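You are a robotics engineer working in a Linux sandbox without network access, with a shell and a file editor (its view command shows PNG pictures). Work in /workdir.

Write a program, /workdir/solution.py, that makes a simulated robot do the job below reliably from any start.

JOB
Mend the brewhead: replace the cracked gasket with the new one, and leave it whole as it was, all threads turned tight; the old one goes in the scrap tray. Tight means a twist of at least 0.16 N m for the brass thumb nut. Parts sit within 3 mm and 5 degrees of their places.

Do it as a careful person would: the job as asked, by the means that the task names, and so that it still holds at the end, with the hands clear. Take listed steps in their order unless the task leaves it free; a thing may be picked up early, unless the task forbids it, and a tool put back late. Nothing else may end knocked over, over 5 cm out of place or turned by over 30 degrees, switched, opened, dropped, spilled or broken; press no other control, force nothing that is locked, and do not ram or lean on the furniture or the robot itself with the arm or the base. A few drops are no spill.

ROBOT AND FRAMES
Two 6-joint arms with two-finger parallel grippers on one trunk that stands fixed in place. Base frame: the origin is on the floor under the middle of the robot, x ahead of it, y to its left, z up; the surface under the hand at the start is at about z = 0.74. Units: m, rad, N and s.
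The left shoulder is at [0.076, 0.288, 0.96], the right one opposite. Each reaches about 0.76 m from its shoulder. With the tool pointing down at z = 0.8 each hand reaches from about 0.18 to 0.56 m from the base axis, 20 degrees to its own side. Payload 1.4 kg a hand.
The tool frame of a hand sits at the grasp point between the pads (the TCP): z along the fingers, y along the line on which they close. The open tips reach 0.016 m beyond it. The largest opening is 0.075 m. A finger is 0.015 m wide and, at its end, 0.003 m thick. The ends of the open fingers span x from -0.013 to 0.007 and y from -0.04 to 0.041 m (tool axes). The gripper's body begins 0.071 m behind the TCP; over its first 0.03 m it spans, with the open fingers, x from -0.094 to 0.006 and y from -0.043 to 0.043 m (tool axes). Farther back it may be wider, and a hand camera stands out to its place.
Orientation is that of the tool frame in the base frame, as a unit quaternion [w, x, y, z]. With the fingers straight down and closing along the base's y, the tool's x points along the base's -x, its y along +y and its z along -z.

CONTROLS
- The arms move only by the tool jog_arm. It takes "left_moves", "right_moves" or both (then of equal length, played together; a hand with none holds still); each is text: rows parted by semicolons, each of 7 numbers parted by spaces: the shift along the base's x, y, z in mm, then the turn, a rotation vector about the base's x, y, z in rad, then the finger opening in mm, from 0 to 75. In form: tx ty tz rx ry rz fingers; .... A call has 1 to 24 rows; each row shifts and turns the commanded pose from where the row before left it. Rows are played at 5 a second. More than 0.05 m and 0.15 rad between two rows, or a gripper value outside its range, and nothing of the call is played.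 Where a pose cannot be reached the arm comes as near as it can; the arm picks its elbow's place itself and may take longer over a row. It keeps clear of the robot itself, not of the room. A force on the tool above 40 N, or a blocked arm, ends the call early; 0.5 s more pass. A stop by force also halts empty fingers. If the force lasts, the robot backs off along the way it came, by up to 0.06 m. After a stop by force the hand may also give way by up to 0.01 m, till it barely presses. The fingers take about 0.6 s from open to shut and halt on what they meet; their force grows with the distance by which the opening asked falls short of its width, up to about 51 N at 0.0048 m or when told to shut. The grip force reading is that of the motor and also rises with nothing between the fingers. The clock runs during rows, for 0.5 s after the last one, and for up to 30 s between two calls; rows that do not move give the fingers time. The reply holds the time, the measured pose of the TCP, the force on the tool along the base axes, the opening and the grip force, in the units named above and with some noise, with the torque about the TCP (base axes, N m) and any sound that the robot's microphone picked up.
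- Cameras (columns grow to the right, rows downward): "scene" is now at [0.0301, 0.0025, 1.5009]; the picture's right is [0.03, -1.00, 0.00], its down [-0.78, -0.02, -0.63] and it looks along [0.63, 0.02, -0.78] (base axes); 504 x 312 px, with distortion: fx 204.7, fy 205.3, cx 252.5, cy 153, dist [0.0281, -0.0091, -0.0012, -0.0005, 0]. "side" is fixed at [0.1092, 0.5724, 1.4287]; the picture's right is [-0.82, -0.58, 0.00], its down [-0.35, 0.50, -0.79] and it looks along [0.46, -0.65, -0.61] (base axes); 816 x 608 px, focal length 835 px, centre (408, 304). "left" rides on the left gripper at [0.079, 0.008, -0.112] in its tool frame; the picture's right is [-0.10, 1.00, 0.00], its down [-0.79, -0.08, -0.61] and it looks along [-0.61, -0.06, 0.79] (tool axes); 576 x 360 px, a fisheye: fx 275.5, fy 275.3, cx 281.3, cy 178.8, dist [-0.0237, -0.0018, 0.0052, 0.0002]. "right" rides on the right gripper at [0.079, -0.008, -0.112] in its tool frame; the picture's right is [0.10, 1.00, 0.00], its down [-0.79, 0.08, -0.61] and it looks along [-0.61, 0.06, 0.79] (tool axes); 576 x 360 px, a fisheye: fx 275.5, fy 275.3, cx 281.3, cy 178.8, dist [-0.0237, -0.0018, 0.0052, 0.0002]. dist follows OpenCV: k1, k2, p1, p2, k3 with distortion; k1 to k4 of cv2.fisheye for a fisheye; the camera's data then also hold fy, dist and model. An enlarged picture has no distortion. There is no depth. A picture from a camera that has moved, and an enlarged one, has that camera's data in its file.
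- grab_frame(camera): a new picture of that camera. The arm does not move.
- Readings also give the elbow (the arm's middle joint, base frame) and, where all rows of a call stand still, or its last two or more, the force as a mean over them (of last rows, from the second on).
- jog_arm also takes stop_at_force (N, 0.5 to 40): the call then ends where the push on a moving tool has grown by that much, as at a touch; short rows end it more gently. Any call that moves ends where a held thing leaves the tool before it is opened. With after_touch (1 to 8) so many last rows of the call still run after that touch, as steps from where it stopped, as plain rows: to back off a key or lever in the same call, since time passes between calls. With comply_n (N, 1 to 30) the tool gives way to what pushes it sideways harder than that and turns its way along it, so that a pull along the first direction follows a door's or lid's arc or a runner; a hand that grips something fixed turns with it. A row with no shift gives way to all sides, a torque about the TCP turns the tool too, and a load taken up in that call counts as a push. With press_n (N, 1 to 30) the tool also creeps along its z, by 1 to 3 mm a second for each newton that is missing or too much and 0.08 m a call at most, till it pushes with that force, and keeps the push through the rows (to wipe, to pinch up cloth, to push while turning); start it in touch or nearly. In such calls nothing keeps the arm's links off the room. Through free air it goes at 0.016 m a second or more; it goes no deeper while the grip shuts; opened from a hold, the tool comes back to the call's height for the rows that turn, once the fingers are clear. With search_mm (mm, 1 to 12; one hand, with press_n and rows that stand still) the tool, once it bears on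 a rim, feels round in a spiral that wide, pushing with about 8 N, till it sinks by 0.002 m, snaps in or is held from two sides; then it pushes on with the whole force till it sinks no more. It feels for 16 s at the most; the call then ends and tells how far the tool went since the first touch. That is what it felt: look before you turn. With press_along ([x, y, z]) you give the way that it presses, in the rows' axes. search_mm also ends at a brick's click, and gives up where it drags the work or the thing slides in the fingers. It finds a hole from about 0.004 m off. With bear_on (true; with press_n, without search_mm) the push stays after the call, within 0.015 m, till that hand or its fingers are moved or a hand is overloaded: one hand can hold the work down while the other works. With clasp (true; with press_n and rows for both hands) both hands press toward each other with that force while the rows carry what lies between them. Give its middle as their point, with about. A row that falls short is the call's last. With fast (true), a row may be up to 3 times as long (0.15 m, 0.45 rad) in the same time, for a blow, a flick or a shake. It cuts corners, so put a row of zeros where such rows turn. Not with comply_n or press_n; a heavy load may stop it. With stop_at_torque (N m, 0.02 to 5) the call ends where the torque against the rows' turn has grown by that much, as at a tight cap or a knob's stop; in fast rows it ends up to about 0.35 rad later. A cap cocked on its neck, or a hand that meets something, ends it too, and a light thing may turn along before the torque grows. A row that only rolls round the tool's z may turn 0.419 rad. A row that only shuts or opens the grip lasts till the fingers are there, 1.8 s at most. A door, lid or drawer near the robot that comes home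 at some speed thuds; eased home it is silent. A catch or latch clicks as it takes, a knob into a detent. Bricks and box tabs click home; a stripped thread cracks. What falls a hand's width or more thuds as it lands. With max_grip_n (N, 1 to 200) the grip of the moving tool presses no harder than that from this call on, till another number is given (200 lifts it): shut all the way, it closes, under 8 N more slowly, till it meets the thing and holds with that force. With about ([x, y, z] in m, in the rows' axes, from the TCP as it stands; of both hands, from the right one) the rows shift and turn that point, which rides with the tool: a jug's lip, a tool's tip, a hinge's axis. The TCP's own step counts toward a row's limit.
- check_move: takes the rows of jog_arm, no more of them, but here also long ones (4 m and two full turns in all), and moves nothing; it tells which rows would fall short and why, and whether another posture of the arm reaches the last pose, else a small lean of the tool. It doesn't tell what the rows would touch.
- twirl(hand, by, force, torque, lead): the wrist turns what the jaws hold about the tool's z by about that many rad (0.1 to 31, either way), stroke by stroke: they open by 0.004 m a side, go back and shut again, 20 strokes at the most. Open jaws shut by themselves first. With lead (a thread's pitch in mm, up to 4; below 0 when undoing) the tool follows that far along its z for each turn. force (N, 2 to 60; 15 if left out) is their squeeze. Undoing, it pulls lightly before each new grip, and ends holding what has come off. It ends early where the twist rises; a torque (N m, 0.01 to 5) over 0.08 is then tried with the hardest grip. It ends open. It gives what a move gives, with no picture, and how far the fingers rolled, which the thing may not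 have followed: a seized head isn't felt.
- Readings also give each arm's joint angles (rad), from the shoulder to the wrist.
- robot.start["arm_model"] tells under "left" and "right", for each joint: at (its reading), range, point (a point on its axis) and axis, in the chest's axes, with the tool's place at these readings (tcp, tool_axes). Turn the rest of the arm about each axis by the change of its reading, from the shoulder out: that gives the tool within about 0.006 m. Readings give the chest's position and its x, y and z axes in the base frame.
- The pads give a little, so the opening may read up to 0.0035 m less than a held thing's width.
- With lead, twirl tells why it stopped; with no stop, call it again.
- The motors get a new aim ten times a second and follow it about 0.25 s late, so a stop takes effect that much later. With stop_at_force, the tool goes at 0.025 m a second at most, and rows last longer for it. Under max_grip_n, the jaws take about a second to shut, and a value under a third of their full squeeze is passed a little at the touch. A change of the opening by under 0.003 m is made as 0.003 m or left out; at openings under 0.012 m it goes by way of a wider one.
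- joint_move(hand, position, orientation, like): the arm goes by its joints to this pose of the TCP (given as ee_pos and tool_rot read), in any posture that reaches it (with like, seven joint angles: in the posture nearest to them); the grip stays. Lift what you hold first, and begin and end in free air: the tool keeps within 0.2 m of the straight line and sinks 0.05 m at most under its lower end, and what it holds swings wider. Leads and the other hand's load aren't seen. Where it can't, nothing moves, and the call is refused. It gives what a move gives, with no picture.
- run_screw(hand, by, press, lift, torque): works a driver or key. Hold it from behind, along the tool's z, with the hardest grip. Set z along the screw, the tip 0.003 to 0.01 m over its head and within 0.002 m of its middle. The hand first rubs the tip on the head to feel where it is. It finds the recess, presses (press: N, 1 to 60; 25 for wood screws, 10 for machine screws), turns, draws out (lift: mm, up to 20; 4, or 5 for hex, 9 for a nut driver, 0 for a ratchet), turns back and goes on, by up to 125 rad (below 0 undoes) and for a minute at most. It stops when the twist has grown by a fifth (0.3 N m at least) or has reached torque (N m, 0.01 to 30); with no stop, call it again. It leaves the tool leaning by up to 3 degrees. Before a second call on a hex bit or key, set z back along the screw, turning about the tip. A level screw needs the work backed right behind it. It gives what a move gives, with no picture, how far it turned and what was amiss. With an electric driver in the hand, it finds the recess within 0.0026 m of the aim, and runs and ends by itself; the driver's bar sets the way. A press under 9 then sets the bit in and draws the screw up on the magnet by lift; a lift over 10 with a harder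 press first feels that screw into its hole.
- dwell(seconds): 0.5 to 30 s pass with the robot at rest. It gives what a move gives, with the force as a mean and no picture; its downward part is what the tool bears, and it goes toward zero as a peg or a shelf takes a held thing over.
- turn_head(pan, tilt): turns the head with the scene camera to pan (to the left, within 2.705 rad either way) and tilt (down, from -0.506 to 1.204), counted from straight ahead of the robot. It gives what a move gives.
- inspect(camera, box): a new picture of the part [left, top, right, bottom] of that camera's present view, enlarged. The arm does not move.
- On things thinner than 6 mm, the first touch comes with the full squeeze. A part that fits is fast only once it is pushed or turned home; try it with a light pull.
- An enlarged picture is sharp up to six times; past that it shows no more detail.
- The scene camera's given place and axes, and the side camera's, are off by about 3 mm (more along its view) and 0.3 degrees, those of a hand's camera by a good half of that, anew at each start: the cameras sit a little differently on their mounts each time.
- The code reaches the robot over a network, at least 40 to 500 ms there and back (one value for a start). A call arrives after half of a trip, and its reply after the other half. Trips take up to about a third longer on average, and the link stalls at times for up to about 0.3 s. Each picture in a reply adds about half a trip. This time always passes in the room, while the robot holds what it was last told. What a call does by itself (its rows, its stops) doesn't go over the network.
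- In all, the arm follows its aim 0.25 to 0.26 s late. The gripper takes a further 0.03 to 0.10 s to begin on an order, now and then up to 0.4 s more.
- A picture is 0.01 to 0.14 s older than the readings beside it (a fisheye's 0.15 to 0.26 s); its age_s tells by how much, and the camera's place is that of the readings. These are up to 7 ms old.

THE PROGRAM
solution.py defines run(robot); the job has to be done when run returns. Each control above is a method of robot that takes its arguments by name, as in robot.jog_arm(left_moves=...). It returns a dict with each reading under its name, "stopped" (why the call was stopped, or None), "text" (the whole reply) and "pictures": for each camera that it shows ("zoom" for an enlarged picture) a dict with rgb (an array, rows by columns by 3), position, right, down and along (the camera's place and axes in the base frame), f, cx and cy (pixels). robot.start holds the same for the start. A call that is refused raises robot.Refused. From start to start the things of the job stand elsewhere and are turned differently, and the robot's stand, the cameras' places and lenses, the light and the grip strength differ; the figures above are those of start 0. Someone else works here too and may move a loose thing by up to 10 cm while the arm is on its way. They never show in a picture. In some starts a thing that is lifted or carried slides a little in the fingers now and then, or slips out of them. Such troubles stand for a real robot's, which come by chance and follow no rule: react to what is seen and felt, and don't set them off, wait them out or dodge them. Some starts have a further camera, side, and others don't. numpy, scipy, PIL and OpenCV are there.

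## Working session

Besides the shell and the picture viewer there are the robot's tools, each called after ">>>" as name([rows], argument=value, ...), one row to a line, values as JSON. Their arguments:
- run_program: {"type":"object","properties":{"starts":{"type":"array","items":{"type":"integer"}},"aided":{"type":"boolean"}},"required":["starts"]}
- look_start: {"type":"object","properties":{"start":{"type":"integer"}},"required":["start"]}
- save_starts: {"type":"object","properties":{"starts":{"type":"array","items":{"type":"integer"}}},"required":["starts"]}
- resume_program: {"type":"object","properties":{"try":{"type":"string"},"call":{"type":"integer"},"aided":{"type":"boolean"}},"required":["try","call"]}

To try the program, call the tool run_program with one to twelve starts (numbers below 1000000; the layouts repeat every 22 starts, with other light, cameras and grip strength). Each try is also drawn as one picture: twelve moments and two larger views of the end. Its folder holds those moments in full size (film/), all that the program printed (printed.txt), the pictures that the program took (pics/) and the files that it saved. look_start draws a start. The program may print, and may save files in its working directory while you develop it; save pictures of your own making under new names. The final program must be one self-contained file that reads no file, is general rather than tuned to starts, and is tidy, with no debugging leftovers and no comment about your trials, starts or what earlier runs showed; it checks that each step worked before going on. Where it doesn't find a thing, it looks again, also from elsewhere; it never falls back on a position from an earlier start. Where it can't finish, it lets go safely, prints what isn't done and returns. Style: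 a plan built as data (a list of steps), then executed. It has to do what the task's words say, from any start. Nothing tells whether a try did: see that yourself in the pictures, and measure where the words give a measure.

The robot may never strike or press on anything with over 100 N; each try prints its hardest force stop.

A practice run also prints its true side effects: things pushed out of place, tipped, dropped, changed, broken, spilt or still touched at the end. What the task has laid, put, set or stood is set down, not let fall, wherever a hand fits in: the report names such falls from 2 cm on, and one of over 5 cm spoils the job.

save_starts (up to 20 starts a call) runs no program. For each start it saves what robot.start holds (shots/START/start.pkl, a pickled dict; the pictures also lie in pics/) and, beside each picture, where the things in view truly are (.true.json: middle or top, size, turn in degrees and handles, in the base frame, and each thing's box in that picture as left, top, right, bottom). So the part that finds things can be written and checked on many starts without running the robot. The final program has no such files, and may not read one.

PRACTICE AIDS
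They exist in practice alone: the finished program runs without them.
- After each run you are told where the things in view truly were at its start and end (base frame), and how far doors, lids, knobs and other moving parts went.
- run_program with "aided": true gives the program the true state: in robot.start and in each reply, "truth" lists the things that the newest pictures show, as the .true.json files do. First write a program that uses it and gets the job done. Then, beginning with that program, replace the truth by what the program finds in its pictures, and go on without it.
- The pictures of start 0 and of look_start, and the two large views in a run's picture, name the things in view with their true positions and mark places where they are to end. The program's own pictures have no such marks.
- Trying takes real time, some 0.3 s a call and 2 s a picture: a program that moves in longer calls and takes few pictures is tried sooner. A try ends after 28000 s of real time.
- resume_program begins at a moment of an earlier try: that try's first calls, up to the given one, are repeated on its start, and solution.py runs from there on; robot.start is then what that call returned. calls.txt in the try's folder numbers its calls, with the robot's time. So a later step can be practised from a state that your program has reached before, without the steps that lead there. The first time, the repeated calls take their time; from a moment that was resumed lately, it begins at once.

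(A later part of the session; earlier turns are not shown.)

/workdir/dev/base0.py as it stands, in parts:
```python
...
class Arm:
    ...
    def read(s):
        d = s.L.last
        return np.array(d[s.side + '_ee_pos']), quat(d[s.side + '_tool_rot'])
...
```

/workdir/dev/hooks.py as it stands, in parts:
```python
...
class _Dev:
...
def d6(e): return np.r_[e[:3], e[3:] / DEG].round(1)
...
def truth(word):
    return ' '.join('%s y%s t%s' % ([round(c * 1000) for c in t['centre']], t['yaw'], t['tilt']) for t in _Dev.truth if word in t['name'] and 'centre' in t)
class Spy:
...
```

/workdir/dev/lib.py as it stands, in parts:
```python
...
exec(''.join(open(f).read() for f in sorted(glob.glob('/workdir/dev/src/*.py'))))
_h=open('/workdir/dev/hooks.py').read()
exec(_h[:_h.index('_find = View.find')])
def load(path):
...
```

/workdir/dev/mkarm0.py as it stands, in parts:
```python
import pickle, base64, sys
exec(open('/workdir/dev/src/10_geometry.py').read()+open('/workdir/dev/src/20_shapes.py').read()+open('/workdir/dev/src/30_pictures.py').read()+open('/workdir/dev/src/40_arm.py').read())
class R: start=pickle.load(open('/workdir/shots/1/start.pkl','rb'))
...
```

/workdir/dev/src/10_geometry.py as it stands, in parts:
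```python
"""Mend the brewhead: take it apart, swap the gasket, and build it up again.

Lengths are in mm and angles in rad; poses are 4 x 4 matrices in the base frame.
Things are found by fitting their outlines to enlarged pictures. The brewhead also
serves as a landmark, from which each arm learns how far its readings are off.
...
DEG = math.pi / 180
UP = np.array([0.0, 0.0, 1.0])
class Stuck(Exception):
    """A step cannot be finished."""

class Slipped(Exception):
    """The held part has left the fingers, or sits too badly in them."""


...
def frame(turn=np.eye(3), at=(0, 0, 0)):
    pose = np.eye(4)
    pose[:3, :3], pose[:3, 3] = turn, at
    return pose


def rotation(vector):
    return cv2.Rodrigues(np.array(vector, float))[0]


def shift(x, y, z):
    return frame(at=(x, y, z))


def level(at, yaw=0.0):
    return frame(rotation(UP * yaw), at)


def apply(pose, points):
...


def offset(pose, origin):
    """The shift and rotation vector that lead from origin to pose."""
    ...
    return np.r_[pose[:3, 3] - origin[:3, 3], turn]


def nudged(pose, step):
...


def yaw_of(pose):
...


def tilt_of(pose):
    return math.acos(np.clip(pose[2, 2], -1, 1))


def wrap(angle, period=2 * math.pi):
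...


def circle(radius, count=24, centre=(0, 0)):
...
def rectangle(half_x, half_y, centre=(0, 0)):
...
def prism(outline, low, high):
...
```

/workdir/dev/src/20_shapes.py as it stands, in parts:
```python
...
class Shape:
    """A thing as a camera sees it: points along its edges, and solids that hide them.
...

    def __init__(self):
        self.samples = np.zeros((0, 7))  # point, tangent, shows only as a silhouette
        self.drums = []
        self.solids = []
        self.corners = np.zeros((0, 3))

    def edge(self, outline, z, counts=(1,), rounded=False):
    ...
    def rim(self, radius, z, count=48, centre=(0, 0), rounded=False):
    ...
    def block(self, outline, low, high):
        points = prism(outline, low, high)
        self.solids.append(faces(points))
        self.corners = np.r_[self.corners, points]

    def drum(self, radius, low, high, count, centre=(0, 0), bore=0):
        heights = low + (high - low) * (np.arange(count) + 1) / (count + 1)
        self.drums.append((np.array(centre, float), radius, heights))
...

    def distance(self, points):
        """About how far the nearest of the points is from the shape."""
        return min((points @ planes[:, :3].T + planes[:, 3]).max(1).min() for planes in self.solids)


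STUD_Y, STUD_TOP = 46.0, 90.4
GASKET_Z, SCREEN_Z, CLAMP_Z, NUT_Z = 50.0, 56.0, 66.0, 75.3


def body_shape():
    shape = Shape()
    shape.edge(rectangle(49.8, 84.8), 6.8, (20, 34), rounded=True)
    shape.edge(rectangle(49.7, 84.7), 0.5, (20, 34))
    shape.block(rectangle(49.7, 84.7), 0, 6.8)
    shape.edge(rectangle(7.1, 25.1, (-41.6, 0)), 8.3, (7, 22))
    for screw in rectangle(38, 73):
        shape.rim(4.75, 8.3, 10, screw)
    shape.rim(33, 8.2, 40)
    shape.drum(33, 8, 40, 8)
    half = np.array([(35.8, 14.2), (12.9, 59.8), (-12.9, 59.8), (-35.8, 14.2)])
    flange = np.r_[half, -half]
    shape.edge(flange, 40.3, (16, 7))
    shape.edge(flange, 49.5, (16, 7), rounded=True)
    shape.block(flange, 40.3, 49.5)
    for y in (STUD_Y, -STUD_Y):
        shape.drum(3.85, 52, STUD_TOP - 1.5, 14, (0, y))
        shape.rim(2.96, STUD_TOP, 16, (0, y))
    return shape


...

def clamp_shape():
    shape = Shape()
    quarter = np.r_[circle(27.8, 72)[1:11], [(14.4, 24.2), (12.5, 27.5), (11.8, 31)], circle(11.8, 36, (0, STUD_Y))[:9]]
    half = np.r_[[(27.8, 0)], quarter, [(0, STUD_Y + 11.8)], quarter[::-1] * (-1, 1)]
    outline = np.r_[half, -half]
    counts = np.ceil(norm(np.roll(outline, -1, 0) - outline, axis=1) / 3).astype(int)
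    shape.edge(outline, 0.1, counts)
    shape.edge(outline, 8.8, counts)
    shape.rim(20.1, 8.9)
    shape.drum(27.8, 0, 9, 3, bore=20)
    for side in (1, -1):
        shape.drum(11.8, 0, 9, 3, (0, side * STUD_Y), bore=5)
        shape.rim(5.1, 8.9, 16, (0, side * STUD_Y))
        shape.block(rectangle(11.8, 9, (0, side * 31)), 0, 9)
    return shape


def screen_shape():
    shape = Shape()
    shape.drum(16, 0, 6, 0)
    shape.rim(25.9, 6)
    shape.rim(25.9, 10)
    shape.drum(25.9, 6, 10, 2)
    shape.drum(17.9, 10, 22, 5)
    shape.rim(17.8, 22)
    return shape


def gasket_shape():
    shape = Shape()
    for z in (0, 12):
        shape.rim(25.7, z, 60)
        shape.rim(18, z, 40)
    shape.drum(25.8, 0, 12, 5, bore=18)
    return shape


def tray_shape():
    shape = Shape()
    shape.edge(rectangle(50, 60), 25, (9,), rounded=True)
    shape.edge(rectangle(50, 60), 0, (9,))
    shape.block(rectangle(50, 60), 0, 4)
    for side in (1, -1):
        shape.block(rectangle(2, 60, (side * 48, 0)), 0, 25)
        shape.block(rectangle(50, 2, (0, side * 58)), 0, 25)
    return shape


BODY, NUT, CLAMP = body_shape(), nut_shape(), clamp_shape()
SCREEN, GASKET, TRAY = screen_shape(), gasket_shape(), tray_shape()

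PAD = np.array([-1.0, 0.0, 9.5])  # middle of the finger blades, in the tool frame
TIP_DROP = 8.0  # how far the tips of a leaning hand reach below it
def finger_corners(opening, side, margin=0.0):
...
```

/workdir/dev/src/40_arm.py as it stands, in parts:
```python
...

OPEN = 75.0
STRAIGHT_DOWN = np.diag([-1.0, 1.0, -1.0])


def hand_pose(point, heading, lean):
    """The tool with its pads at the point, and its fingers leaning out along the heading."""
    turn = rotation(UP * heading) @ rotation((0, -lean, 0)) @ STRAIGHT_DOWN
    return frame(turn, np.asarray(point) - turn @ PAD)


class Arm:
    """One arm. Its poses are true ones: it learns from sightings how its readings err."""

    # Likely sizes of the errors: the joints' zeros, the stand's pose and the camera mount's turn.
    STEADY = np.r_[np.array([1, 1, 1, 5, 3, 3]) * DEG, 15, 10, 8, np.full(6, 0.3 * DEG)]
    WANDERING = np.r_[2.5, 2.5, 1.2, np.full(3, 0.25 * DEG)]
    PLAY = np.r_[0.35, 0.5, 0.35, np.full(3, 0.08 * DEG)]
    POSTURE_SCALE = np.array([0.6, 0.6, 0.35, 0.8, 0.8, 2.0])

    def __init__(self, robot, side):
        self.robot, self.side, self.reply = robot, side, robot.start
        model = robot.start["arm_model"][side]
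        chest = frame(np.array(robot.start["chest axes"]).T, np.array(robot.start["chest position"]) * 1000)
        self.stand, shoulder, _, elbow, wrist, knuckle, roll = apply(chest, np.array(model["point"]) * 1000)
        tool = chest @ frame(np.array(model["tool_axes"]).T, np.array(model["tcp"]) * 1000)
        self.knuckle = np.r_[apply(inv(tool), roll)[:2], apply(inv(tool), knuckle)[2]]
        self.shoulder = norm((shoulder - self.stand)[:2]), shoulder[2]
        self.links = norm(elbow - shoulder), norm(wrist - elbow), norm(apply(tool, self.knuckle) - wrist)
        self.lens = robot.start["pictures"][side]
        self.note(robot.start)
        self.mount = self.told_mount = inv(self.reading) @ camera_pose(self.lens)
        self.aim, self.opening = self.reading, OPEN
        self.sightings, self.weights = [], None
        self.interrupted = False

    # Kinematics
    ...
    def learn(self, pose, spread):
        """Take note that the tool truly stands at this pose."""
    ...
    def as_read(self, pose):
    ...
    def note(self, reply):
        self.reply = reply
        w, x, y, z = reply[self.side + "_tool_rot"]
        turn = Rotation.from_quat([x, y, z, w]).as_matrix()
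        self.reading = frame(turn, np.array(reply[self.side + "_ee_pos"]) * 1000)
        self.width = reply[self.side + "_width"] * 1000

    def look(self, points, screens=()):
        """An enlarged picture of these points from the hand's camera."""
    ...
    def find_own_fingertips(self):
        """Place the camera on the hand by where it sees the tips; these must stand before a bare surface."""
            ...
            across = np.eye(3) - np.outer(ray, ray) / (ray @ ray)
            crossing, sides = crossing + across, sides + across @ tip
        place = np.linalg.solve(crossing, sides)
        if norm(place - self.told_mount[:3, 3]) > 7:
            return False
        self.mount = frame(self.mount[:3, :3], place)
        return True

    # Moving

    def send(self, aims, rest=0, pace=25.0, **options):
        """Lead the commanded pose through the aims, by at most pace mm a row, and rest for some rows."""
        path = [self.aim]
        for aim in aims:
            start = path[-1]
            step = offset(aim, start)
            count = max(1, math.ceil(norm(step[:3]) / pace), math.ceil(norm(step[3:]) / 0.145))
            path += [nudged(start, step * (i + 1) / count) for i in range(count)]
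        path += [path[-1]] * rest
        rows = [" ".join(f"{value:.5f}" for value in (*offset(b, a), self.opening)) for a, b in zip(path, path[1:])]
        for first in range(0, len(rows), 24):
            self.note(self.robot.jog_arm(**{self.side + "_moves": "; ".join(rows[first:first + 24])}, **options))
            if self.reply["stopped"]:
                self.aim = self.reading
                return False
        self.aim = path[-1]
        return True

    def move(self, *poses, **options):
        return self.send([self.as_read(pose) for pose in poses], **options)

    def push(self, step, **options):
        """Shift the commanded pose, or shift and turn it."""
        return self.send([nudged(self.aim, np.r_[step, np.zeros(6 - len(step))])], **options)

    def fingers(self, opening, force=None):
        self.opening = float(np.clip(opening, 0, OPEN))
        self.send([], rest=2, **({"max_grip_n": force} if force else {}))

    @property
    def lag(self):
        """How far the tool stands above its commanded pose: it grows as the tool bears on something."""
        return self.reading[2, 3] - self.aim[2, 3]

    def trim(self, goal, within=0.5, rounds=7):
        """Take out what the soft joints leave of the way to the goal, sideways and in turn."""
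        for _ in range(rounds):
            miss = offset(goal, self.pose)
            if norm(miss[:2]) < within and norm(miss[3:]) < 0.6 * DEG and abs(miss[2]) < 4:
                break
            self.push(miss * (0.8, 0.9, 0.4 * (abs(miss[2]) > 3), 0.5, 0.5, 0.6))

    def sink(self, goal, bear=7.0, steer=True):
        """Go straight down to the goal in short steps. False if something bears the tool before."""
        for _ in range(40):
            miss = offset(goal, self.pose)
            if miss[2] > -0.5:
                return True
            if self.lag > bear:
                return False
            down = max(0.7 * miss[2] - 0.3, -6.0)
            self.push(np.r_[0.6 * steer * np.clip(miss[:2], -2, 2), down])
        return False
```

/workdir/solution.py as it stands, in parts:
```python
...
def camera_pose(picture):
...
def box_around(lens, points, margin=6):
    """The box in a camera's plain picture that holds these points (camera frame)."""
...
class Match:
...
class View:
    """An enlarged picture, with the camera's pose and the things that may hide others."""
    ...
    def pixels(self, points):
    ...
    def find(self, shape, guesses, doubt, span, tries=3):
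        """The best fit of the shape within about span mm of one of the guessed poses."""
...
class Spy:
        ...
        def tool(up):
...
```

View /workdir/pics/m.png

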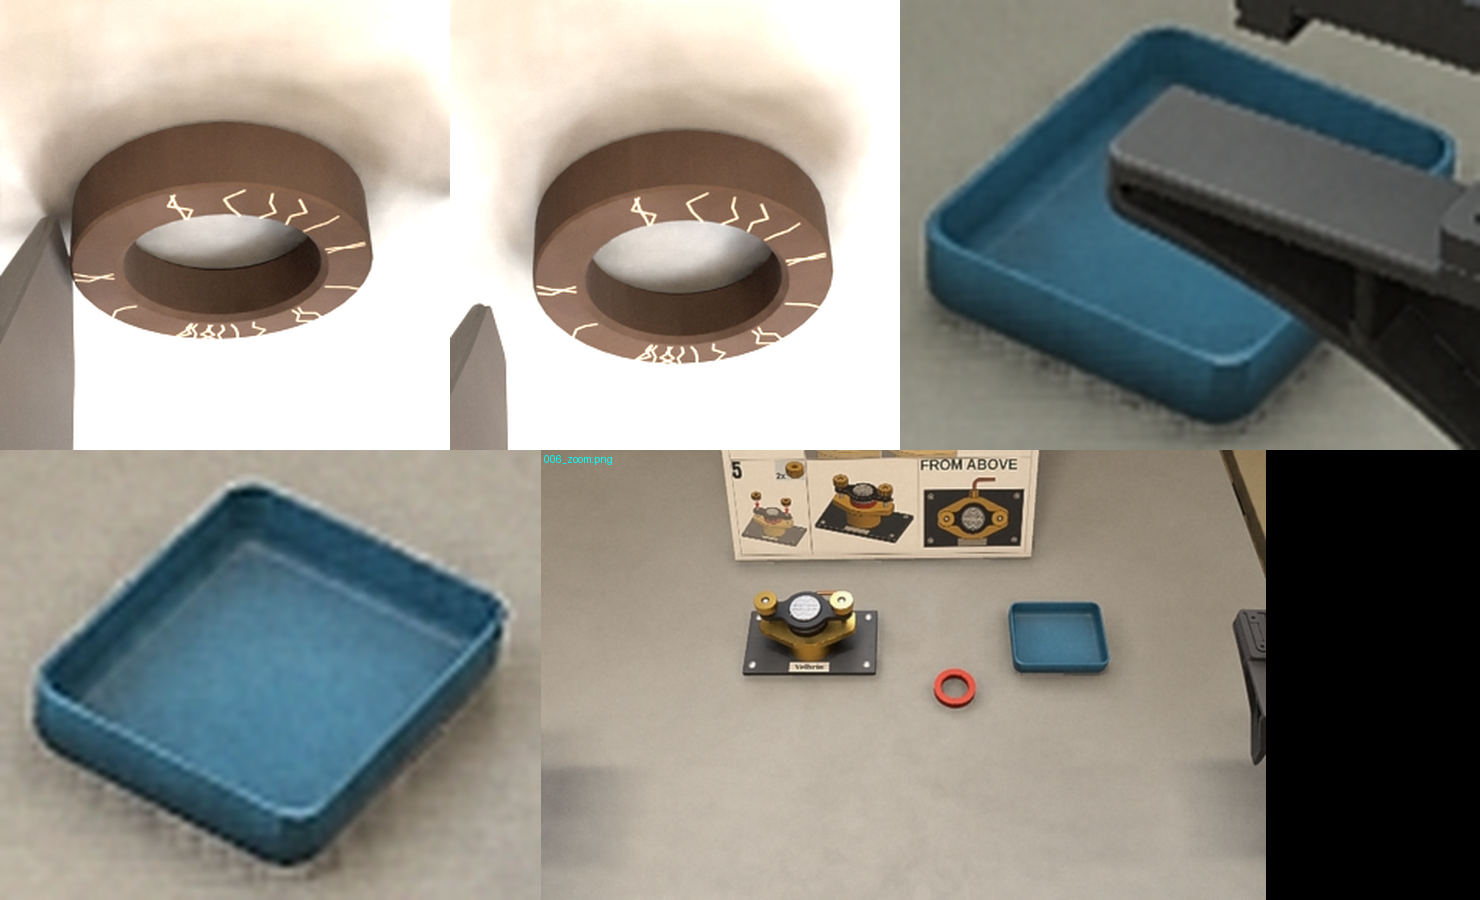

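```bash
cd /workdir && python3 - <<'EOF'
p='dev/src/10_geometry.py'; s=open(p).read()
s=s.replace('''class Slipped(Exception):
    """The held part has left the fingers, or sits too badly in them."""''','''class Mishap(Exception):
    """Something went wrong that a fresh try of the step can put right."""''')
s=s.replace('''def tilt_of(pose):''','''def raised(pose, height):
    return shift(0, 0, height) @ pose


def tilt_of(pose):''')
open(p,'w').write(s)

p='dev/src/20_shapes.py'; s=open(p).read()
s=s.replace('''    def __init__(self):
        self.samples''','''    def __init__(self, period=0.0):
        self.period = period  # the turn after which it looks the same; 0 if it is round
        self.samples''')
s=s.replace('''        self.corners = np.r_[self.corners, points]
''','''        self.corners = np.r_[self.corners, points]
        self.radius, self.height = norm(self.corners[:, :2], axis=1).max(), self.corners[:, 2].max()
        self.middle = UP * self.height / 2
''')
a=s.index('    def distance'); b=s.index('STUD_Y, STUD_TOP')
s=s[:a]+'''    def distances(self, points, limit):
        """About how far from the shape those of the points are that lie within the limit."""
        near = ((points > self.corners.min(0) - limit) & (points < self.corners.max(0) + limit)).all(1)
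        gaps = np.min([(points[near] @ planes[:, :3].T + planes[:, 3]).max(1) for planes in self.solids], axis=0)
        return gaps[gaps < limit]


'''+s[b:]
s=s.replace('''def body_shape():
    shape = Shape()''','''def body_shape():
    shape = Shape(period=2 * math.pi)''').replace('''def clamp_shape():
    shape = Shape()''','''def clamp_shape():
    shape = Shape(period=math.pi)''')
s=s.replace('''    shape.block(flange, 40.3, 49.5)
''','''    shape.block(flange, 40.3, 49.5)
    shape.block(circle(16), 50, 55)
''')
a=s.index('def screen_shape'); b=s.index('BODY, NUT, CLAMP')
s=s[:a]+'''def screen_shape():
    shape = Shape()
    shape.drum(16, 0, 6, 0)
    shape.rim(25.9, 6)
    shape.rim(25.9, 10)
    shape.drum(25.9, 6, 10, 2)
    shape.drum(18.9, 10, 21, 5)
    shape.rim(17.8, 22)
    shape.block(circle(17.8), 21, 22)
    return shape


def gasket_shape():
    shape = Shape()
    for outer, inner in ((0.4, 1), (11.6, 11)):
        shape.rim(25.9, outer, 60)
        shape.rim(17, inner, 40)
    shape.drum(25.9, 1, 11, 5, bore=17)
    return shape


def tray_shape():
    shape = Shape(period=math.pi)
    bends = [circle(10, 16, centre)[np.arange(4 * i, 4 * i + 5) % 16] for i, centre in enumerate(rectangle(40, 50))]
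    for z in (0.5, 24.5):
        shape.edge(np.concatenate(bends), z, (1, 1, 1, 1, 18))
    shape.block(np.concatenate(bends), 0, 4)
    for side in (1, -1):
        shape.block(rectangle(2, 54, (side * 48, 0)), 0, 24.5)
        shape.block(rectangle(44, 2, (0, side * 58)), 0, 24.5)
    return shape


'''+s[b:]
s=s.replace('GASKET_Z, SCREEN_Z, CLAMP_Z, NUT_Z = 50.0, 56.0, 66.0, 75.3\n','')
s=s.rstrip()+'''


def hand_points(opening):
    """Points along the fingers' edges, under the gripper's body and round its camera."""
    points = []
    for side in (1, -1):
        corners = finger_corners(opening, side)
        points += [corners[:4] + (corners[4:] - corners[:4]) * t for t in np.linspace(0, 1, 15)]
    points += [[(x, y, -71) for x in range(-94, 7, 20) for y in range(-60, 61, 20)]]
    points += [[(x, y, z) for x, z in ((55, -105), (78, -100), (100, -95), (105, -130)) for y in (-28, 0, 28)]]
    return np.concatenate(points)


@dataclass(frozen=True)
class Grip:
    width: float  # of the part between the fingers
    opening: float  # of the fingers on their way to it
    tips: float  # height of the fingertips over the part's foot
    squeeze: float  # N
    aside: float = 0.0  # from the part's axis to the middle between the fingers


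@dataclass(eq=False)
class Thing:
    name: str
    shape: Shape
    colour: tuple  # logarithm of its red, green and blue over those of the table
    grip: Grip = None
    seat: tuple = None  # its place on the brewhead
    mouth: float = 0.0  # how far above its seat it meets what it fits on
    pose: np.ndarray = None

    @property
    def middle(self):
        return apply(self.pose, self.shape.middle)


def job_things():
    brass, black, steel = (0.0, -0.4, -1.3), (-1.0, -1.0, -1.0), (0.3, 0.3, 0.3)
    red, brown, blue = (0.1, -0.9, -1.0), (-0.9, -1.1, -1.2), (-1.0, -0.4, -0.1)
    by_wall, by_knurl = Grip(9, 25, 6, 25, aside=21.5), Grip(27.5, 46, 3.5, 40)
    return [
        Thing("brewhead", BODY, brass),
        Thing("scrap tray", TRAY, blue),
        Thing("new gasket", GASKET, red, by_wall, (0, 0, 50), 5),
        Thing("cracked gasket", GASKET, brown, by_wall, (0, 0, 50), 5),
        Thing("shower screen", SCREEN, steel, Grip(38, 56, 12, 40), (0, 0, 56), 6),
        Thing("clamp plate", CLAMP, black, Grip(56, 73, 1.5, 50), (0, 0, 66), STUD_TOP - 66),
        Thing("first thumb nut", NUT, brass, by_knurl, (0, -STUD_Y, 75.3), STUD_TOP - 75.3),
        Thing("second thumb nut", NUT, brass, by_knurl, (0, STUD_Y, 75.3), STUD_TOP - 75.3),
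    ]


'''
open(p,'w').write(s)

p='dev/src/40_arm.py'; s=open(p).read()
s=s.replace('''OPEN = 75.0
''','''OPEN = 75.0
LEAN = 25 * DEG  # the blades stand upright at this lean, and the arm reaches far with it
''').replace('def hand_pose(point, heading, lean):','def hand_pose(point, heading, lean=LEAN):')
s=s.replace('''class Arm:
''','''def heading_of(tool):
    return math.atan2(-tool[0, 1], tool[1, 1])


def between(start, end, share):
    """A pose of the tool on its way; the hand swings round by the front."""
    swing = heading_of(end) - heading_of(start)
    step = offset(frame(rotation(-UP * swing) @ end[:3, :3], end[:3, 3]), start)
    return nudged(nudged(start, step * share), np.r_[0, 0, 0, UP * swing * share])


class Arm:
''')
s=s.replace('''        self.interrupted = False
''','''        self.load, self.grasp = None, None  # the thing held, and its pose in the tool frame
        self.trail, self.idle_force = np.zeros(6), self.force  # as read while sinking through free air
''')
s=s.replace('''        self.width = reply[self.side + "_width"] * 1000
''','''        self.width = reply[self.side + "_width"] * 1000
        self.force, self.twist = reply[self.side + "_force"][2], reply[self.side + "_ft_torque"][2]
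''')
a=s.index('    # Moving')
s=s[:a]+'''    # Moving

    def send(self, aims, rest=0, pace=25.0, opening=None, **options):
        """Set the fingers, lead the commanded pose through the aims at pace mm a row, and rest for some rows."""
        path = [self.aim]
        if opening is not None:
            self.opening = opening
            path.append(self.aim)
        for aim in aims:
            start = path[-1]
            step = offset(aim, start)
            count = max(1, math.ceil(norm(step[:3]) / pace), math.ceil(norm(step[3:]) / 0.148))
            path += [nudged(start, step * (i + 1) / count) for i in range(count)]
        path += [path[-1]] * rest
        rows = [" ".join(f"{value:.5f}" for value in (*offset(b, a), self.opening)) for a, b in zip(path, path[1:])]
        for first in range(0, len(rows), 24):
            self.note(self.robot.jog_arm(**{self.side + "_moves": "; ".join(rows[first:first + 24])}, **options))
            if self.reply["stopped"]:
                self.aim = self.reading
                raise Mishap(f"the {self.side} arm was stopped: {self.reply['stopped']}")
        self.aim = path[-1]

    def move(self, *poses, **options):
        self.send([self.as_read(pose) for pose in poses], **options)

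    def push(self, step, **options):
        """Shift the commanded pose, or shift and turn it."""
        self.send([nudged(self.aim, np.r_[step, np.zeros(6 - len(step))])], **options)

    def fingers(self, opening, **options):
        self.send([], rest=1, opening=opening, **options)

    def trim(self, goal, within=0.5, rounds=7):
        """Take out what the soft joints leave of the way to the goal, sideways and in turn."""
        for _ in range(rounds):
            miss = offset(goal, self.pose)
            if norm(miss[:2]) < within and norm(miss[3:]) < 1.2 * within * DEG and abs(miss[2]) < 4:
                break
            self.push(miss * (0.8, 0.9, 0.5 * (abs(miss[2]) > 2), 0.5, 0.5, 0.6))

    @property
    def pressure(self):
        """How far the commanded pose lies beyond what the tool bears on."""
        return self.reading[2, 3] - self.aim[2, 3] - self.trail[2]

    def sink(self, goal, pace=5.0):
        """Go straight down to the goal in short steps. False if something bears the tool before."""
        for _ in range(40):
            miss, height = offset(goal, self.pose), self.reading[2, 3]
            if miss[2] > -0.5:
                return True
            down = min(0.3 - 0.7 * miss[2], pace)
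            self.push(np.r_[0.6 * np.clip(miss[:2], -2, 2), -down])
            if height - self.reading[2, 3] > 0.8 * down:
                self.trail, self.idle_force = offset(self.reading, self.aim), self.force
            elif self.pressure > 9 or self.pressure > 3 and self.force > self.idle_force + 3:
                break
        return False

    def ease(self, pressure=1.0):
        """Take the strain out of the joints, but for a light push downward."""
        self.send([raised(nudged(self.reading, -self.trail), -pressure)])


'''
open(p,'w').write(s)
EOF
cat > dev/src/50_bench.py <<'EOF'
# ---------------------------------------------------------------- finding things

TABLE_HEIGHT = 740.0
CELL = 3.0  # size of a cell in the plan view of the table
GOOD_FIT = 0.55


def doubt(sideways, height, tilt, turn):
    return np.array([sideways, sideways, height, tilt * DEG, tilt * DEG, turn * DEG])


class Bench:
    """What stands where on the table, and the looking that keeps this up to date."""

    def __init__(self, robot):
        self.robot = robot
        self.arms = [Arm(robot, "left"), Arm(robot, "right")]
        self.things = {thing.name: thing for thing in job_things()}
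        self.body, self.tray = self.things["brewhead"], self.things["scrap tray"]
        self.table = TABLE_HEIGHT
        self.cells = np.stack(np.meshgrid(np.arange(220, 720, CELL), np.arange(-480, 480, CELL), indexing="ij"), 2)
        self.colours = self.busy = self.head_lens = None

    def seat(self, part):
        return self.body.pose @ shift(*part.seat)

    def others(self, *things):
        for arm in self.arms:
            if arm.load:
                arm.load.pose = arm.pose @ arm.grasp
        return [other for other in self.things.values() if other not in things and other.pose is not None]

    def screens(self, thing):
        return [(other.shape, other.pose) for other in self.others(thing)]

    # With the head

    def head_view(self, points, screens=()):
        local = apply(inv(camera_pose(self.head_lens)), points)
        picture = self.robot.inspect(camera="scene", box=box_around(self.head_lens, local))["pictures"]["zoom"]
        return View(picture, camera_pose(picture), local[:, 2].mean(), screens)

    def map_table(self, pan=0.0, tilt=1.0):
        """Make a plan view of the table: its colours, and where it is not bare."""
        self.robot.turn_head(pan=pan, tilt=tilt)
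        self.head_lens = self.robot.grab_frame(camera="scene")["pictures"]["scene"]
        strips = []
        for cells in np.array_split(self.cells, 2, axis=1):
            points = np.insert(cells.reshape(-1, 2), 2, self.table + 8, axis=1)
            view = self.head_view(points)
            grid = view.pixels(points).reshape(cells.shape).astype(np.float32)
            strips.append(cv2.remap(cv2.GaussianBlur(view.rgb, (0, 0), 1), grid, None, cv2.INTER_LINEAR))
        logs = np.log(np.concatenate(strips, axis=1) + 10)
        self.colours = logs - np.median(logs[20:-40, 40:-40], axis=(0, 1))
        slopes = np.hypot(cv2.Sobel(logs, -1, 1, 0), cv2.Sobel(logs, -1, 0, 1)).max(2) / 8
        self.busy = (slopes > 0.05) | (np.ptp(self.colours, axis=2) > 0.4)

    def likely_places(self, thing, count):
        """Where the plan view shows patches that may be the thing, the likeliest first."""
        likeness = np.exp(-2 * norm(self.colours - thing.colour, axis=2) ** 2)
        likeness = (likeness * cv2.dilate(self.busy.astype(np.uint8), np.ones((5, 5)))).astype(np.float32)
        size = min(thing.shape.radius, 40) / CELL
        patches = cv2.GaussianBlur(likeness, (0, 0), 0.8 * size) - cv2.GaussianBlur(likeness, (0, 0), 2 * size)
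        peaks = patches == cv2.dilate(patches, np.ones((15, 15)))
        return self.cells[peaks][np.argsort(-patches[peaks])[:count]]

    def spot_from_head(self, thing):
        """Look closely at the likely places, and take the one where the thing's outline fits."""
        yaws = np.arange(0, thing.shape.period, 10 * DEG) if thing.shape.period else [0.0]
        best = Match(None)
        for x, y in self.likely_places(thing, 8):
            place = (x, y, self.table)
            around = prism(circle(thing.shape.radius + 20, 8), 0, thing.shape.height)
            view = self.head_view(around + place, self.screens(thing))
            match = view.find(thing.shape, [level(place, yaw) for yaw in yaws], doubt(50, 3, 0.3, 10), 50, tries=6)
            best = max(best, match, key=lambda m: m.score)
            if best.score > 0.7:
                break
        if best.score > GOOD_FIT:
            thing.pose = level(best.pose[:3, 3], yaw_of(best.pose))
        return best.score > GOOD_FIT

    # With a hand

    def sight(self, arm):
        """Find the brewhead with the hand's camera, and learn from it where the hand truly is."""
        pose = self.body.pose
        ray = apply(inv(arm.pose @ arm.mount), self.body.middle)
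        if abs(ray[0]) > 1.3 * ray[2] or abs(ray[1]) > 0.8 * ray[2]:
            return False
        view = arm.look(apply(pose, BODY.corners * (1.1 if arm.sightings else 1.4)), self.screens(self.body))
        for span, angle in ((8, 0.6), (40, 4))[len(arm.sightings) < 2:]:
            match = view.find(BODY, [pose], doubt(span / 2.5, span / 2.5, angle, angle), span, tries=span // 8 + 2)
            if match.score > 0.6:
                lever = np.cross(np.eye(3), pose[:3, 3] - arm.pose[:3, 3])
                carry = np.block([[np.eye(3), lever], [np.zeros((3, 3)), np.eye(3)]]) @ np.kron(np.eye(2), pose[:3, :3])
                arm.learn(pose @ inv(match.pose) @ arm.pose, 4 * carry @ match.spread @ carry.T)
                return True
        return False

    def fit(self, arm, thing, unsure, span):
        """Fit the thing's outline near where it is thought to be."""
        screens, shape = self.screens(thing), thing.shape
        around = shape.middle + (shape.corners - shape.middle) * (1 + span / shape.radius)
        return arm.look(apply(thing.pose, around), screens).find(shape, [thing.pose], unsure, span)

    def see(self, arm, thing, span=12.0):
        """Measure where a thing rests."""
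        match = self.fit(arm, thing, doubt(span / 2, 2, 1.5, 5), span)
        if match.score > GOOD_FIT:
            upright = tilt_of(match.pose) < 2.5 * DEG
            thing.pose = level(match.pose[:3, 3], yaw_of(match.pose)) if upright else match.pose
        return match.score > GOOD_FIT

    def check_hold(self, arm):
        """Measure how the part sits in the fingers."""
        part = arm.load
        if not part.grip.width - 6 < arm.width < part.grip.width + 5:
            raise Mishap(f"the {part.name} is not in the fingers")
        match = self.fit(arm, part, doubt(3, 3, 4, 3), 8)
        if match.score < 0.45:
            raise Mishap(f"the {part.name} does not sit in the fingers as it was taken")
        part.pose, arm.grasp = match.pose, inv(arm.pose) @ match.pose


EOF
cat > dev/src/60_hands.py <<'EOF'
# ---------------------------------------------------------------- handling things

HOVER = 24.0
SWINGS = np.arange(-80, 81, 10) * DEG  # headings of a hand, from the arm's own bearing


class Handler(Bench):
    """Takes parts and sets them down."""

    def other_arm(self, arm):
        return self.arms[arm is self.arms[0]]

    def nearer_arm(self, thing):
        return min(self.arms, key=lambda arm: norm((thing.middle - arm.stand)[:2]))

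    def clear_height(self, arm, tool):
        """How high the tool has to be to pass over what stands near it."""
        points = hand_points(arm.width)
        if arm.load:
            points = np.r_[points, apply(arm.grasp, arm.load.shape.corners)]
        points = apply(tool, points)
        rise = self.table + 18 - points[:, 2].min()
        for other in self.others(arm.load):
            corners = apply(other.pose, other.shape.corners)
            low, high = corners.min(0) - 15, corners.max(0) + 15
            near = ((points > low) & (points < high))[:, :2].all(1)
            rise = (high[2] - points[near, 2]).max(initial=rise)
        return tool[2, 3] + rise

    def travel(self, arm, goal, **options):
        """Go up as far as the way needs, across, and down to the goal."""
        start = arm.pose
        count = 2 + int(max(norm((goal - start)[:3, 3]) / 22, abs(heading_of(goal) - heading_of(start)) / 0.14))
        path = [between(start, goal, share) for share in np.linspace(0, 1, count)]
        needs = [self.clear_height(arm, tool) for tool in path]
        heights = [min(max(needs[:i + 2]), max(needs[max(i - 1, 0):])) for i in range(count)]
        path = [raised(tool, max(0, height - tool[2, 3])) for tool, height in zip(path, heights)]
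        arm.move(path[0], *path, path[-1], goal, rest=2, **options)

    def park(self, arm):
        goal = hand_pose((300, math.copysign(380, arm.stand[1]), self.table + 190), 0, 0)
        if norm((goal - arm.pose)[:3, 3]) > 40:
            self.travel(arm, goal)

    def effort(self, arm, tool, part):
        """How awkward a pose of the open hand is; infinite if it is out of reach or in something."""
        slack = min(arm.slack(tool), arm.slack(raised(tool, 60)))
        if slack < 0.1:
            return math.inf
        points = apply(tool, hand_points(part.grip.opening))
        points = np.concatenate([points + UP * rise for rise in (0, 15, 30, 45)])
        gaps = np.concatenate([other.shape.distances(apply(inv(other.pose), points), 15)
                               for other in self.others(part)])
        if gaps.min(initial=0) < -0.5:
            return math.inf
        swing = wrap(heading_of(tool) - arm.bearing(tool[:3, 3]))
        return np.exp(-gaps / 4).sum() + 0.5 * swing ** 2 + 5 * max(0.0, 0.4 - slack)

    def best_grasp(self, arm, part):
        """The handiest pose of the tool for taking the part, in the part's frame; None if there is none."""
        grip, options = part.grip, []
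        for swing in SWINGS:
            heading = arm.bearing(part.middle) + swing - yaw_of(part.pose)
            if part.shape is CLAMP and abs(math.cos(heading)) > 0.55:
                continue
            for aside in {grip.aside, -grip.aside}:
                hold = hand_pose(UP * (grip.tips + TIP_DROP), heading) @ shift(0, aside, 0)
                effort = self.effort(arm, part.pose @ hold, part)
                if part.shape is CLAMP and arm is self.nearer_arm(self.body):
                    effort += min(self.effort(arm, self.seat(part) @ level(0 * UP, yaw) @ hold, part)
                                  for yaw in (0, math.pi))
                options.append((effort, hold))
        effort, hold = min(options, key=lambda option: option[0])
        return hold if effort < math.inf else None

    def best_turn(self, arm, place, yaws):
        """The place, turned by that one of the yaws at which the held part is set down best."""
        goals = [place @ level(0 * UP, yaw) for yaw in yaws]
        efforts = [self.effort(arm, goal @ inv(arm.grasp), arm.load) + 0.5 * (yaw != 0)
                   for goal, yaw in zip(goals, yaws)]
        return goals[int(np.argmin(efforts))] if min(efforts) < math.inf else None

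    def search(self, thing):
        """Find a thing whose place is not known, with the arms out of the way."""
        for arm in self.arms:
            self.park(arm)
        for pan, tilt in ((0, 1.0), (0.35, 0.9), (-0.35, 1.1)):
            self.map_table(pan, tilt)
            if self.spot_from_head(thing):
                return
        raise Stuck(f"the {thing.name} is nowhere to be seen")

    def straddle(self, arm, part, hold):
        """Bring the open fingers down round the part, which is looked at on the way."""
        self.travel(arm, raised(part.pose @ hold, HOVER), opening=part.grip.opening)
        self.sight(arm)
        if not self.see(arm, part, 20):
            self.search(part)
            raise Mishap(f"the {part.name} has been moved")
        arm.trim(raised(part.pose @ hold, HOVER), within=1.0)
        if not arm.sink(part.pose @ hold) and (arm.pose - part.pose @ hold)[2, 3] > 2:
            raise Mishap(f"the fingers met something above the {part.name}")

    def grip(self, arm, part):
        arm.fingers(0, max_grip_n=part.grip.squeeze)
        arm.load, arm.grasp = part, inv(arm.pose) @ part.pose

    def lift(self, arm, height):
        arm.push(UP * (height + 10), pace=6, rest=2)
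        self.check_hold(arm)

    def take(self, arm, part):
        """Get the part into this hand; the other one passes it if it lies out of reach."""
        if arm.load is part:
            return
        helper = self.other_arm(arm)
        if helper.load is part or self.best_grasp(arm, part) is None:
            if helper.load is not part and self.best_grasp(helper, part) is None:
                raise Stuck(f"no hand can get at the {part.name}")
            self.take(helper, part)
            self.lay_down(helper, self.arms)
        self.park(helper)
        hold = self.best_grasp(arm, part)
        if hold is None:
            raise Mishap(f"the {part.name} lies out of reach")
        self.straddle(arm, part, hold)
        self.grip(arm, part)
        self.check_hold(arm)
        self.lift(arm, 12 + part.mouth * (part.pose[2, 3] > self.table + 20))

    def lower(self, arm, goal, mouth=0.0):
        """Bring the held part over the goal, and down until it bears on something."""
        self.travel(arm, raised(goal, mouth + HOVER) @ inv(arm.grasp))
        self.sight(arm)
        self.check_hold(arm)
        arm.trim(raised(goal, mouth + HOVER) @ inv(arm.grasp), within=1.0 if mouth else 2.0)
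        if mouth:
            arm.sink(raised(goal, mouth + 6) @ inv(arm.grasp))
            self.sight(arm)
            self.check_hold(arm)
            arm.trim(raised(goal, mouth + 5) @ inv(arm.grasp), within=0.4)
        arm.sink(raised(goal, -5) @ inv(arm.grasp), pace=3 if mouth else 5)
        self.check_hold(arm)

    def release(self, arm):
        part = arm.load
        arm.ease()
        arm.fingers(part.grip.opening)
        arm.load = None
        arm.push(UP * (HOVER + 8), pace=10, rest=2)

    def lay_down(self, arm, arms):
        """Set the held part on a bare piece of the table that these arms reach well."""
        part = arm.load
        room = cv2.distanceTransform((~self.busy).astype(np.uint8), cv2.DIST_L2, 5) * CELL
        for other in self.others(part):
            room = np.minimum(room, norm(self.cells - other.middle[:2], axis=2) - other.shape.radius)
        cost = norm(self.cells - self.body.middle[:2], axis=2) + 10 * np.maximum(0, part.shape.radius + 35 - room)
        for user in arms:
            cost += 10 * np.maximum(0, abs(norm(self.cells - user.stand[:2], axis=2) - 390) - 70)
        cost[room < part.shape.radius + 10] = math.inf
        for index in np.argsort(cost, axis=None)[:2000:100]:
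            place = level((*self.cells.reshape(-1, 2)[index], self.table), yaw_of(part.pose))
            goal = self.best_turn(arm, place, np.arange(0, 360, 15) * DEG)
            if goal is not None and cost.flat[index] < math.inf:
                break
        else:
            raise Stuck(f"there is no room for the {part.name}")
        self.lower(arm, goal)
        if part.pose[2, 3] > self.table + 5:
            self.busy.flat[index] = True
            raise Mishap(f"something lies where the {part.name} was to go")
        self.release(arm)
        self.see(arm, part)


EOF
cat > dev/src/70_job.py <<'EOF'
# ---------------------------------------------------------------- the job

PITCH = 1.25  # of the studs' thread
THREAD = 7.5  # how far above its seat a nut leaves the thread
PULL = 15.0  # how far the commanded pose rises to try whether a nut is free
UNDO, DO_UP = 1, -1


class Job(Handler):
    """The steps of the plan. Each can be begun again after a mishap."""

    @property
    def worker(self):
        return self.nearer_arm(self.body)

    def misfit(self, part):
        """How far the part is from its seat: sideways, in height and in tilt."""
        miss = offset(part.pose, self.seat(part))
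        return norm(miss[:2]), miss[2], tilt_of(part.pose)

    def survey(self, body, *loose):
        self.search(body)
        self.table = body.pose[2, 3]
        for thing in self.things.values():
            if thing.seat and thing not in loose:
                thing.pose = self.seat(thing)
        for thing in loose:
            if not self.spot_from_head(thing):
                self.search(thing)

    def gauge_arms(self):
        """Show each hand's camera its own fingertips, and the brewhead from several sides."""
        for arm in (self.other_arm(self.worker), self.worker):
            self.park(self.other_arm(arm))
            arm.find_own_fingertips()
            middle = self.body.pose[:3, 3]
            bearing = arm.bearing(middle)
            short = max(50.0, norm((middle - arm.stand)[:2]) - 480)
            for swing, height in ((0, 150), (-35, 135), (35, 135)):
                point = apply(level(middle, bearing), (-short, -swing, height))
                self.travel(arm, hand_pose(point, bearing + swing * DEG))
                self.sight(arm)
            if len(arm.sightings) < 2:
                raise Mishap(f"the {arm.side} hand's camera does not find the brewhead")

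    # Thumb nuts

    def sweep(self, nut, way):
        """The headings between which the hand turns a nut this way."""
        arm, top = self.worker, apply(self.seat(nut), UP * NUT.height)
        bearing, half = arm.bearing(top), 58 * DEG
        while half > 15 * DEG and min(arm.slack(hand_pose(top, bearing + side * half)) for side in (1, -1)) < 0.2:
            half -= 4 * DEG
        return bearing - way * half, bearing + way * half

    def arc(self, nut, start, end, climb=0.0):
        """Poses of the hand round the nut, from one heading to another."""
        height = self.misfit(nut)[1] + nut.grip.tips + TIP_DROP
        shares = np.linspace(0, 1, math.ceil(abs(end - start) / 0.146) + 1)
        return [hand_pose(apply(self.seat(nut), UP * (height + climb * t)), start + (end - start) * t) for t in shares]

    def turn(self, nut, start, end, squeeze, pull=False):
        """Grip the nut and turn it from one heading to the other; tell how far it then rises to a pull."""
        arm, climb = self.worker, (end - start) * PITCH / (2 * math.pi)
        arm.move(*self.arc(nut, start, end, climb)[1:], opening=0, max_grip_n=squeeze)
        nut.pose = raised(nut.pose, climb)
        if abs(arm.width - nut.grip.width) > 5:
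            raise Mishap(f"the fingers have lost the {nut.name}")
        height = arm.reading[2, 3]
        if pull:
            arm.push(UP * PULL, rest=1)
        return arm.reading[2, 3] - height

    def swing_back(self, nut, end, start):
        """Let go of the nut, go back for the next stroke, and see how high the nut stands."""
        arm, poses = self.worker, self.arc(nut, end, start)
        if arm.pressure < -10:
            arm.move(poses[0])
        arm.move(*poses[1:], opening=nut.grip.opening)
        if not self.see(arm, nut, 5) or self.misfit(nut)[0] > 4:
            raise Mishap(f"the {nut.name} is not on its stud")

    def reach_nut(self, nut, heading):
        hold = hand_pose(UP * (nut.grip.tips + TIP_DROP), heading - yaw_of(nut.pose))
        self.straddle(self.worker, nut, hold)
        self.sight(self.worker)

    def unscrew(self, nut):
        arm = self.worker
        if self.misfit(nut)[0] > 4 or arm.load is nut:
            return
        start, end = self.sweep(nut, UNDO)
        for heading in (end, (start + end) / 2):
            self.travel(arm, raised(self.arc(nut, heading, heading)[0], HOVER))
            self.sight(arm)
        self.reach_nut(nut, start)
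        for _ in range(60):
            rise = self.turn(nut, start, end, nut.grip.squeeze, pull=self.misfit(nut)[1] > THREAD - 1.5)
            if rise > 4.5:
                arm.load, arm.grasp = nut, inv(arm.pose) @ raised(nut.pose, rise)
                return self.lift(arm, 10)
            self.swing_back(nut, end, start)
        raise Stuck(f"the {nut.name} does not come off")

    def screw_on(self, nut):
        arm = self.worker
        start, end = self.sweep(nut, DO_UP)
        self.take(arm, nut)
        yaw = start - heading_of(self.seat(nut) @ inv(arm.grasp))
        self.insert(arm, raised(self.seat(nut), THREAD) @ level(0 * UP, yaw), nut.mouth - THREAD)
        arm.load = None
        for _ in range(40):
            self.turn(nut, start, end, 10)
            self.swing_back(nut, end, start)
            if self.misfit(nut)[1] < 1.0:
                break

    def tighten(self, nut):
        pass

    # The other parts

    def lay_aside(self, part):
        self.take(self.worker, part)
        self.lay_down(self.worker, [self.worker])

    def scrap(self, part):
        arm = self.nearer_arm(self.tray)
        self.take(arm, part)
        self.travel(arm, hand_pose(self.tray.middle + UP * 60, arm.bearing(self.tray.middle)))
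        self.sight(arm)
        if not self.see(arm, self.tray, 25):
            self.search(self.tray)
            raise Mishap("the scrap tray has been moved")
        goal = self.best_turn(arm, raised(self.tray.pose, 4), np.arange(0, 360, 10) * DEG)
        if goal is None:
            raise Stuck("the scrap tray is out of reach")
        self.lower(arm, goal)
        self.release(arm)
        self.see(arm, part)

    def insert(self, arm, goal, mouth):
        part = arm.load
        self.lower(arm, goal, mouth)
        for _ in range(6):
            if (part.pose - goal)[2, 3] < 2 and tilt_of(part.pose) < 4 * DEG:
                return
            arm.ease(-12)
            self.sight(arm)
            self.check_hold(arm)
            arm.trim(raised(goal, (part.pose - goal)[2, 3]) @ inv(arm.grasp), within=0.4)
            arm.sink(raised(goal, -5) @ inv(arm.grasp), pace=3)
            self.check_hold(arm)
        raise Stuck(f"the {part.name} does not go into its place")

    def fit_part(self, part):
        arm = self.worker
        self.take(arm, part)
        yaws = np.arange(0, 2 * math.pi, part.shape.period or 10 * DEG)
        goal = self.best_turn(arm, self.seat(part), yaws)
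        if goal is None:
            raise Stuck(f"the {part.name} is held badly")
        self.insert(arm, goal, part.mouth)
        self.release(arm)
        self.sight(arm)
        self.see(arm, part)

    def stand_back(self):
        for arm in self.arms:
            self.park(arm)


PLAN = [
    ("find the brewhead, the new gasket and the tray", Job.survey, "brewhead", "new gasket", "scrap tray"),
    ("gauge the arms on the brewhead", Job.gauge_arms),
    ("undo the first thumb nut", Job.unscrew, "first thumb nut"),
    ("lay the first thumb nut aside", Job.lay_aside, "first thumb nut"),
    ("undo the second thumb nut", Job.unscrew, "second thumb nut"),
    ("lay the second thumb nut aside", Job.lay_aside, "second thumb nut"),
    ("take off the clamp plate", Job.lay_aside, "clamp plate"),
    ("take off the shower screen", Job.lay_aside, "shower screen"),
    ("put the cracked gasket in the scrap tray", Job.scrap, "cracked gasket"),
    ("fit the new gasket", Job.fit_part, "new gasket"),
    ("put the shower screen back", Job.fit_part, "shower screen"),
    ("put the clamp plate back", Job.fit_part, "clamp plate"),
    ("screw on the first thumb nut", Job.screw_on, "first thumb nut"),
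    ("screw on the second thumb nut", Job.screw_on, "second thumb nut"),
    ("tighten the first thumb nut", Job.tighten, "first thumb nut"),
    ("tighten the second thumb nut", Job.tighten, "second thumb nut"),
    ("take the hands clear", Job.stand_back),
]


def carry_out(job, step, tries=6):
    _, action, *names = step
    for attempt in range(tries):
        try:
            return action(job, *(job.things[name] for name in names))
        except Mishap as mishap:
            raise Stuck(str(mishap)) from mishap


def run(robot):
    job = Job(robot)
    for done, step in enumerate(PLAN):
        try:
            carry_out(job, step)
        except (Stuck, robot.Refused) as reason:
            print(f"Stopped: {reason}. Not done: " + "; ".join(words for words, *_ in PLAN[done:]) + ".")
            return
    print("The brewhead is mended.")
EOF
python3 - <<'EOF'
p='/workdir/dev/hooks.py'; s=open(p).read()
s+='''
WORD = {'new gasket': 'new', 'cracked gasket': 'cracked', 'shower screen': 'screen', 'clamp plate': 'clamp', 'first thumb nut': 'nut', 'second thumb nut': 'nut', 'scrap tray': 'tray', 'brewhead': 'zzz'}
def state_of(job, t):
    if t.pose is None: return t.name + ' unknown'
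    fix = shift(550, 130, 740) @ inv(job.body.pose) if t is not job.body else np.eye(4)
    return '%s %s y%.0f t%.1f | %s' % (t.name, apply(fix, t.middle).round(1), yaw_of(fix @ t.pose) / DEG, tilt_of(t.pose) / DEG, truth(WORD[t.name]))
def wrap_method(cls, name, after):
    inner = getattr(cls, name)
    def outer(self, *a, **k):
        try: out = inner(self, *a, **k)
        except (Mishap, Stuck) as e:
            if not getattr(e, 'told', 0): note('RAISED in', name, repr(e)); e.told = 1
            raise
        text = after(self, out, *a, **k)
        if text is not None: note(name, *text)
        return out
    setattr(cls, name, outer)
wrap_method(Bench, 'see', lambda s, o, arm, t, *a, **k: (o, state_of(s, t)))
wrap_method(Bench, 'spot_from_head', lambda s, o, t, *a, **k: (o, state_of(s, t)))
wrap_method(Bench, 'check_hold', lambda s, o, arm, *a, **k: ('w', arm.width, state_of(s, arm.load)))
wrap_method(Arm, 'sink', lambda s, o, g, *a, **k: (o, d6(offset(s.pose, g)), 'pressure', s.pressure, 'F', s.force, 'idle', s.idle_force, 'trail', d6(s.trail)))
wrap_method(Arm, 'trim', lambda s, o, g, *a, **k: (d6(offset(s.pose, g)),))
wrap_method(Arm, 'send', lambda s, o, *a, **k: None)
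wrap_method(Arm, 'find_own_fingertips', lambda s, o: (o, s.mount[:3, 3] - s.told_mount[:3, 3]))
wrap_method(Handler, 'best_grasp', lambda s, o, arm, p, *a, **k: (arm.side, p.name, None if o is None else round(heading_of(p.pose @ o) / DEG)))
wrap_method(Job, 'turn', lambda s, o, nut, *a, **k: (o, 'w', s.worker.width, 'lag', d6(offset(s.worker.reading, s.worker.aim)), 'F', s.worker.force, 'T', s.worker.twist))
def _map(s, o, *a, **k):
    im = np.clip(np.exp(s.colours) * 140, 0, 255).astype(np.uint8)
    cv2.imwrite('map%04d.png' % _Dev.n, np.r_[im, im * ~s.busy[..., None]][::-1, ::-1, ::-1])
wrap_method(Bench, 'map_table', _map)
_carry = carry_out
def snapshot(job):
    things = list(job.things.values())
    def flat(d):
        out = {}
        for k, v in d.items():
            if k in ('robot', 'arms', 'things', 'reply', 'cells', 'colours'): continue
            if isinstance(v, Thing): v = ('THING', v.name)
            if isinstance(v, dict) and 'rgb' in v: v = dict(v, rgb=np.zeros(np.shape(v['rgb'])[:2] + (0,), np.uint8))
            out[k] = v
        return out
    return dict(job=flat(job.__dict__), arms=[flat(a.__dict__) for a in job.arms], things={t.name: {k: v for k, v in t.__dict__.items() if k in ('pose', 'lost')} for t in things})
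def carry_out(job, step, *a, **k):
    i = [s[0] for s in PLAN].index(step[0])
    note('==== STEP', i + globals().get('FIRST', 0), step[0])
    _pk.dump(dict(snapshot(job), call=_Dev.n, step=step[0], start={k: v for k, v in job.robot.start.items() if k != 'pictures'}), open('state%02d.pkl' % (i + globals().get('FIRST', 0)), 'wb'))
    step = (step[0], getattr(Job, step[1].__name__), *step[2:])
    try: return _carry(job, step, *a, **k)
    except Exception as e:
        import traceback; note('FAILED', traceback.format_exc()[-1500:] if not isinstance(e, Stuck) else repr(e)); raise
def resume_from(blob):
    import base64, zlib
    st = _pk.loads(zlib.decompress(base64.b64decode(blob)))
    globals()['FIRST'] = [s[0] for s in PLAN].index(st['step'])
    del PLAN[:FIRST]
    init = Job.__init__
    def new_init(self, robot):
        now = robot.start
        robot.start = dict(st['start'], pictures={a['side']: a['lens'] for a in st['arms']})
        init(self, robot); _Dev.n = st['call']
        def fill(o, d):
            for k, v in d.items(): setattr(o, k, self.things[v[1]] if isinstance(v, tuple) and len(v) == 2 and isinstance(v[0], str) and v[0] == 'THING' else v)
        fill(self, st['job'])
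        for a, d in zip(self.arms, st['arms']): fill(a, d)
        for n, d in st['things'].items(): fill(self.things[n], d)
    Job.__init__ = new_init
_run = run
def run(robot):
    _run(Spy(robot))
'''
open(p,'w').write(s)
EOF
cat > dev/build.py <<'EOF'
"""build.py [clean] [resume RUN STEP] [extra files...]"""
import sys, glob, pickle, zlib, base64
a=sys.argv[1:]
src=''.join(open(f).read() for f in sorted(glob.glob('/workdir/dev/src/*.py')))
if a[:1]!=['clean']:
    src+=open('/workdir/dev/hooks.py').read()
    if a[:1]==['resume']:
        raw=open('/workdir/runs/%s/state%02d.pkl'%(a[1],int(a[2])),'rb').read(); st=pickle.loads(raw)
        src+='resume_from(%r)\n'%base64.b64encode(zlib.compress(raw)).decode(); print('resume',a[1],'call',st['call'],st['step']); a=a[3:]
    for f in a: src+=open(f).read()
open('/workdir/solution.py','w').write(src); compile(src,'s','exec'); print(src.count('\n'),'lines')
EOF
cat > dev/only_survey.py <<'EOF'
del PLAN[2:]
PLAN.append(("x", Job.scrap, "new gasket"))
PLAN.append(("y", Job.lay_aside, "new gasket"))
EOF
python3 dev/build.py dev/only_survey.py && python3 -c "
exec(open('/workdir/solution.py').read())"
```

```text
1337 lines
```

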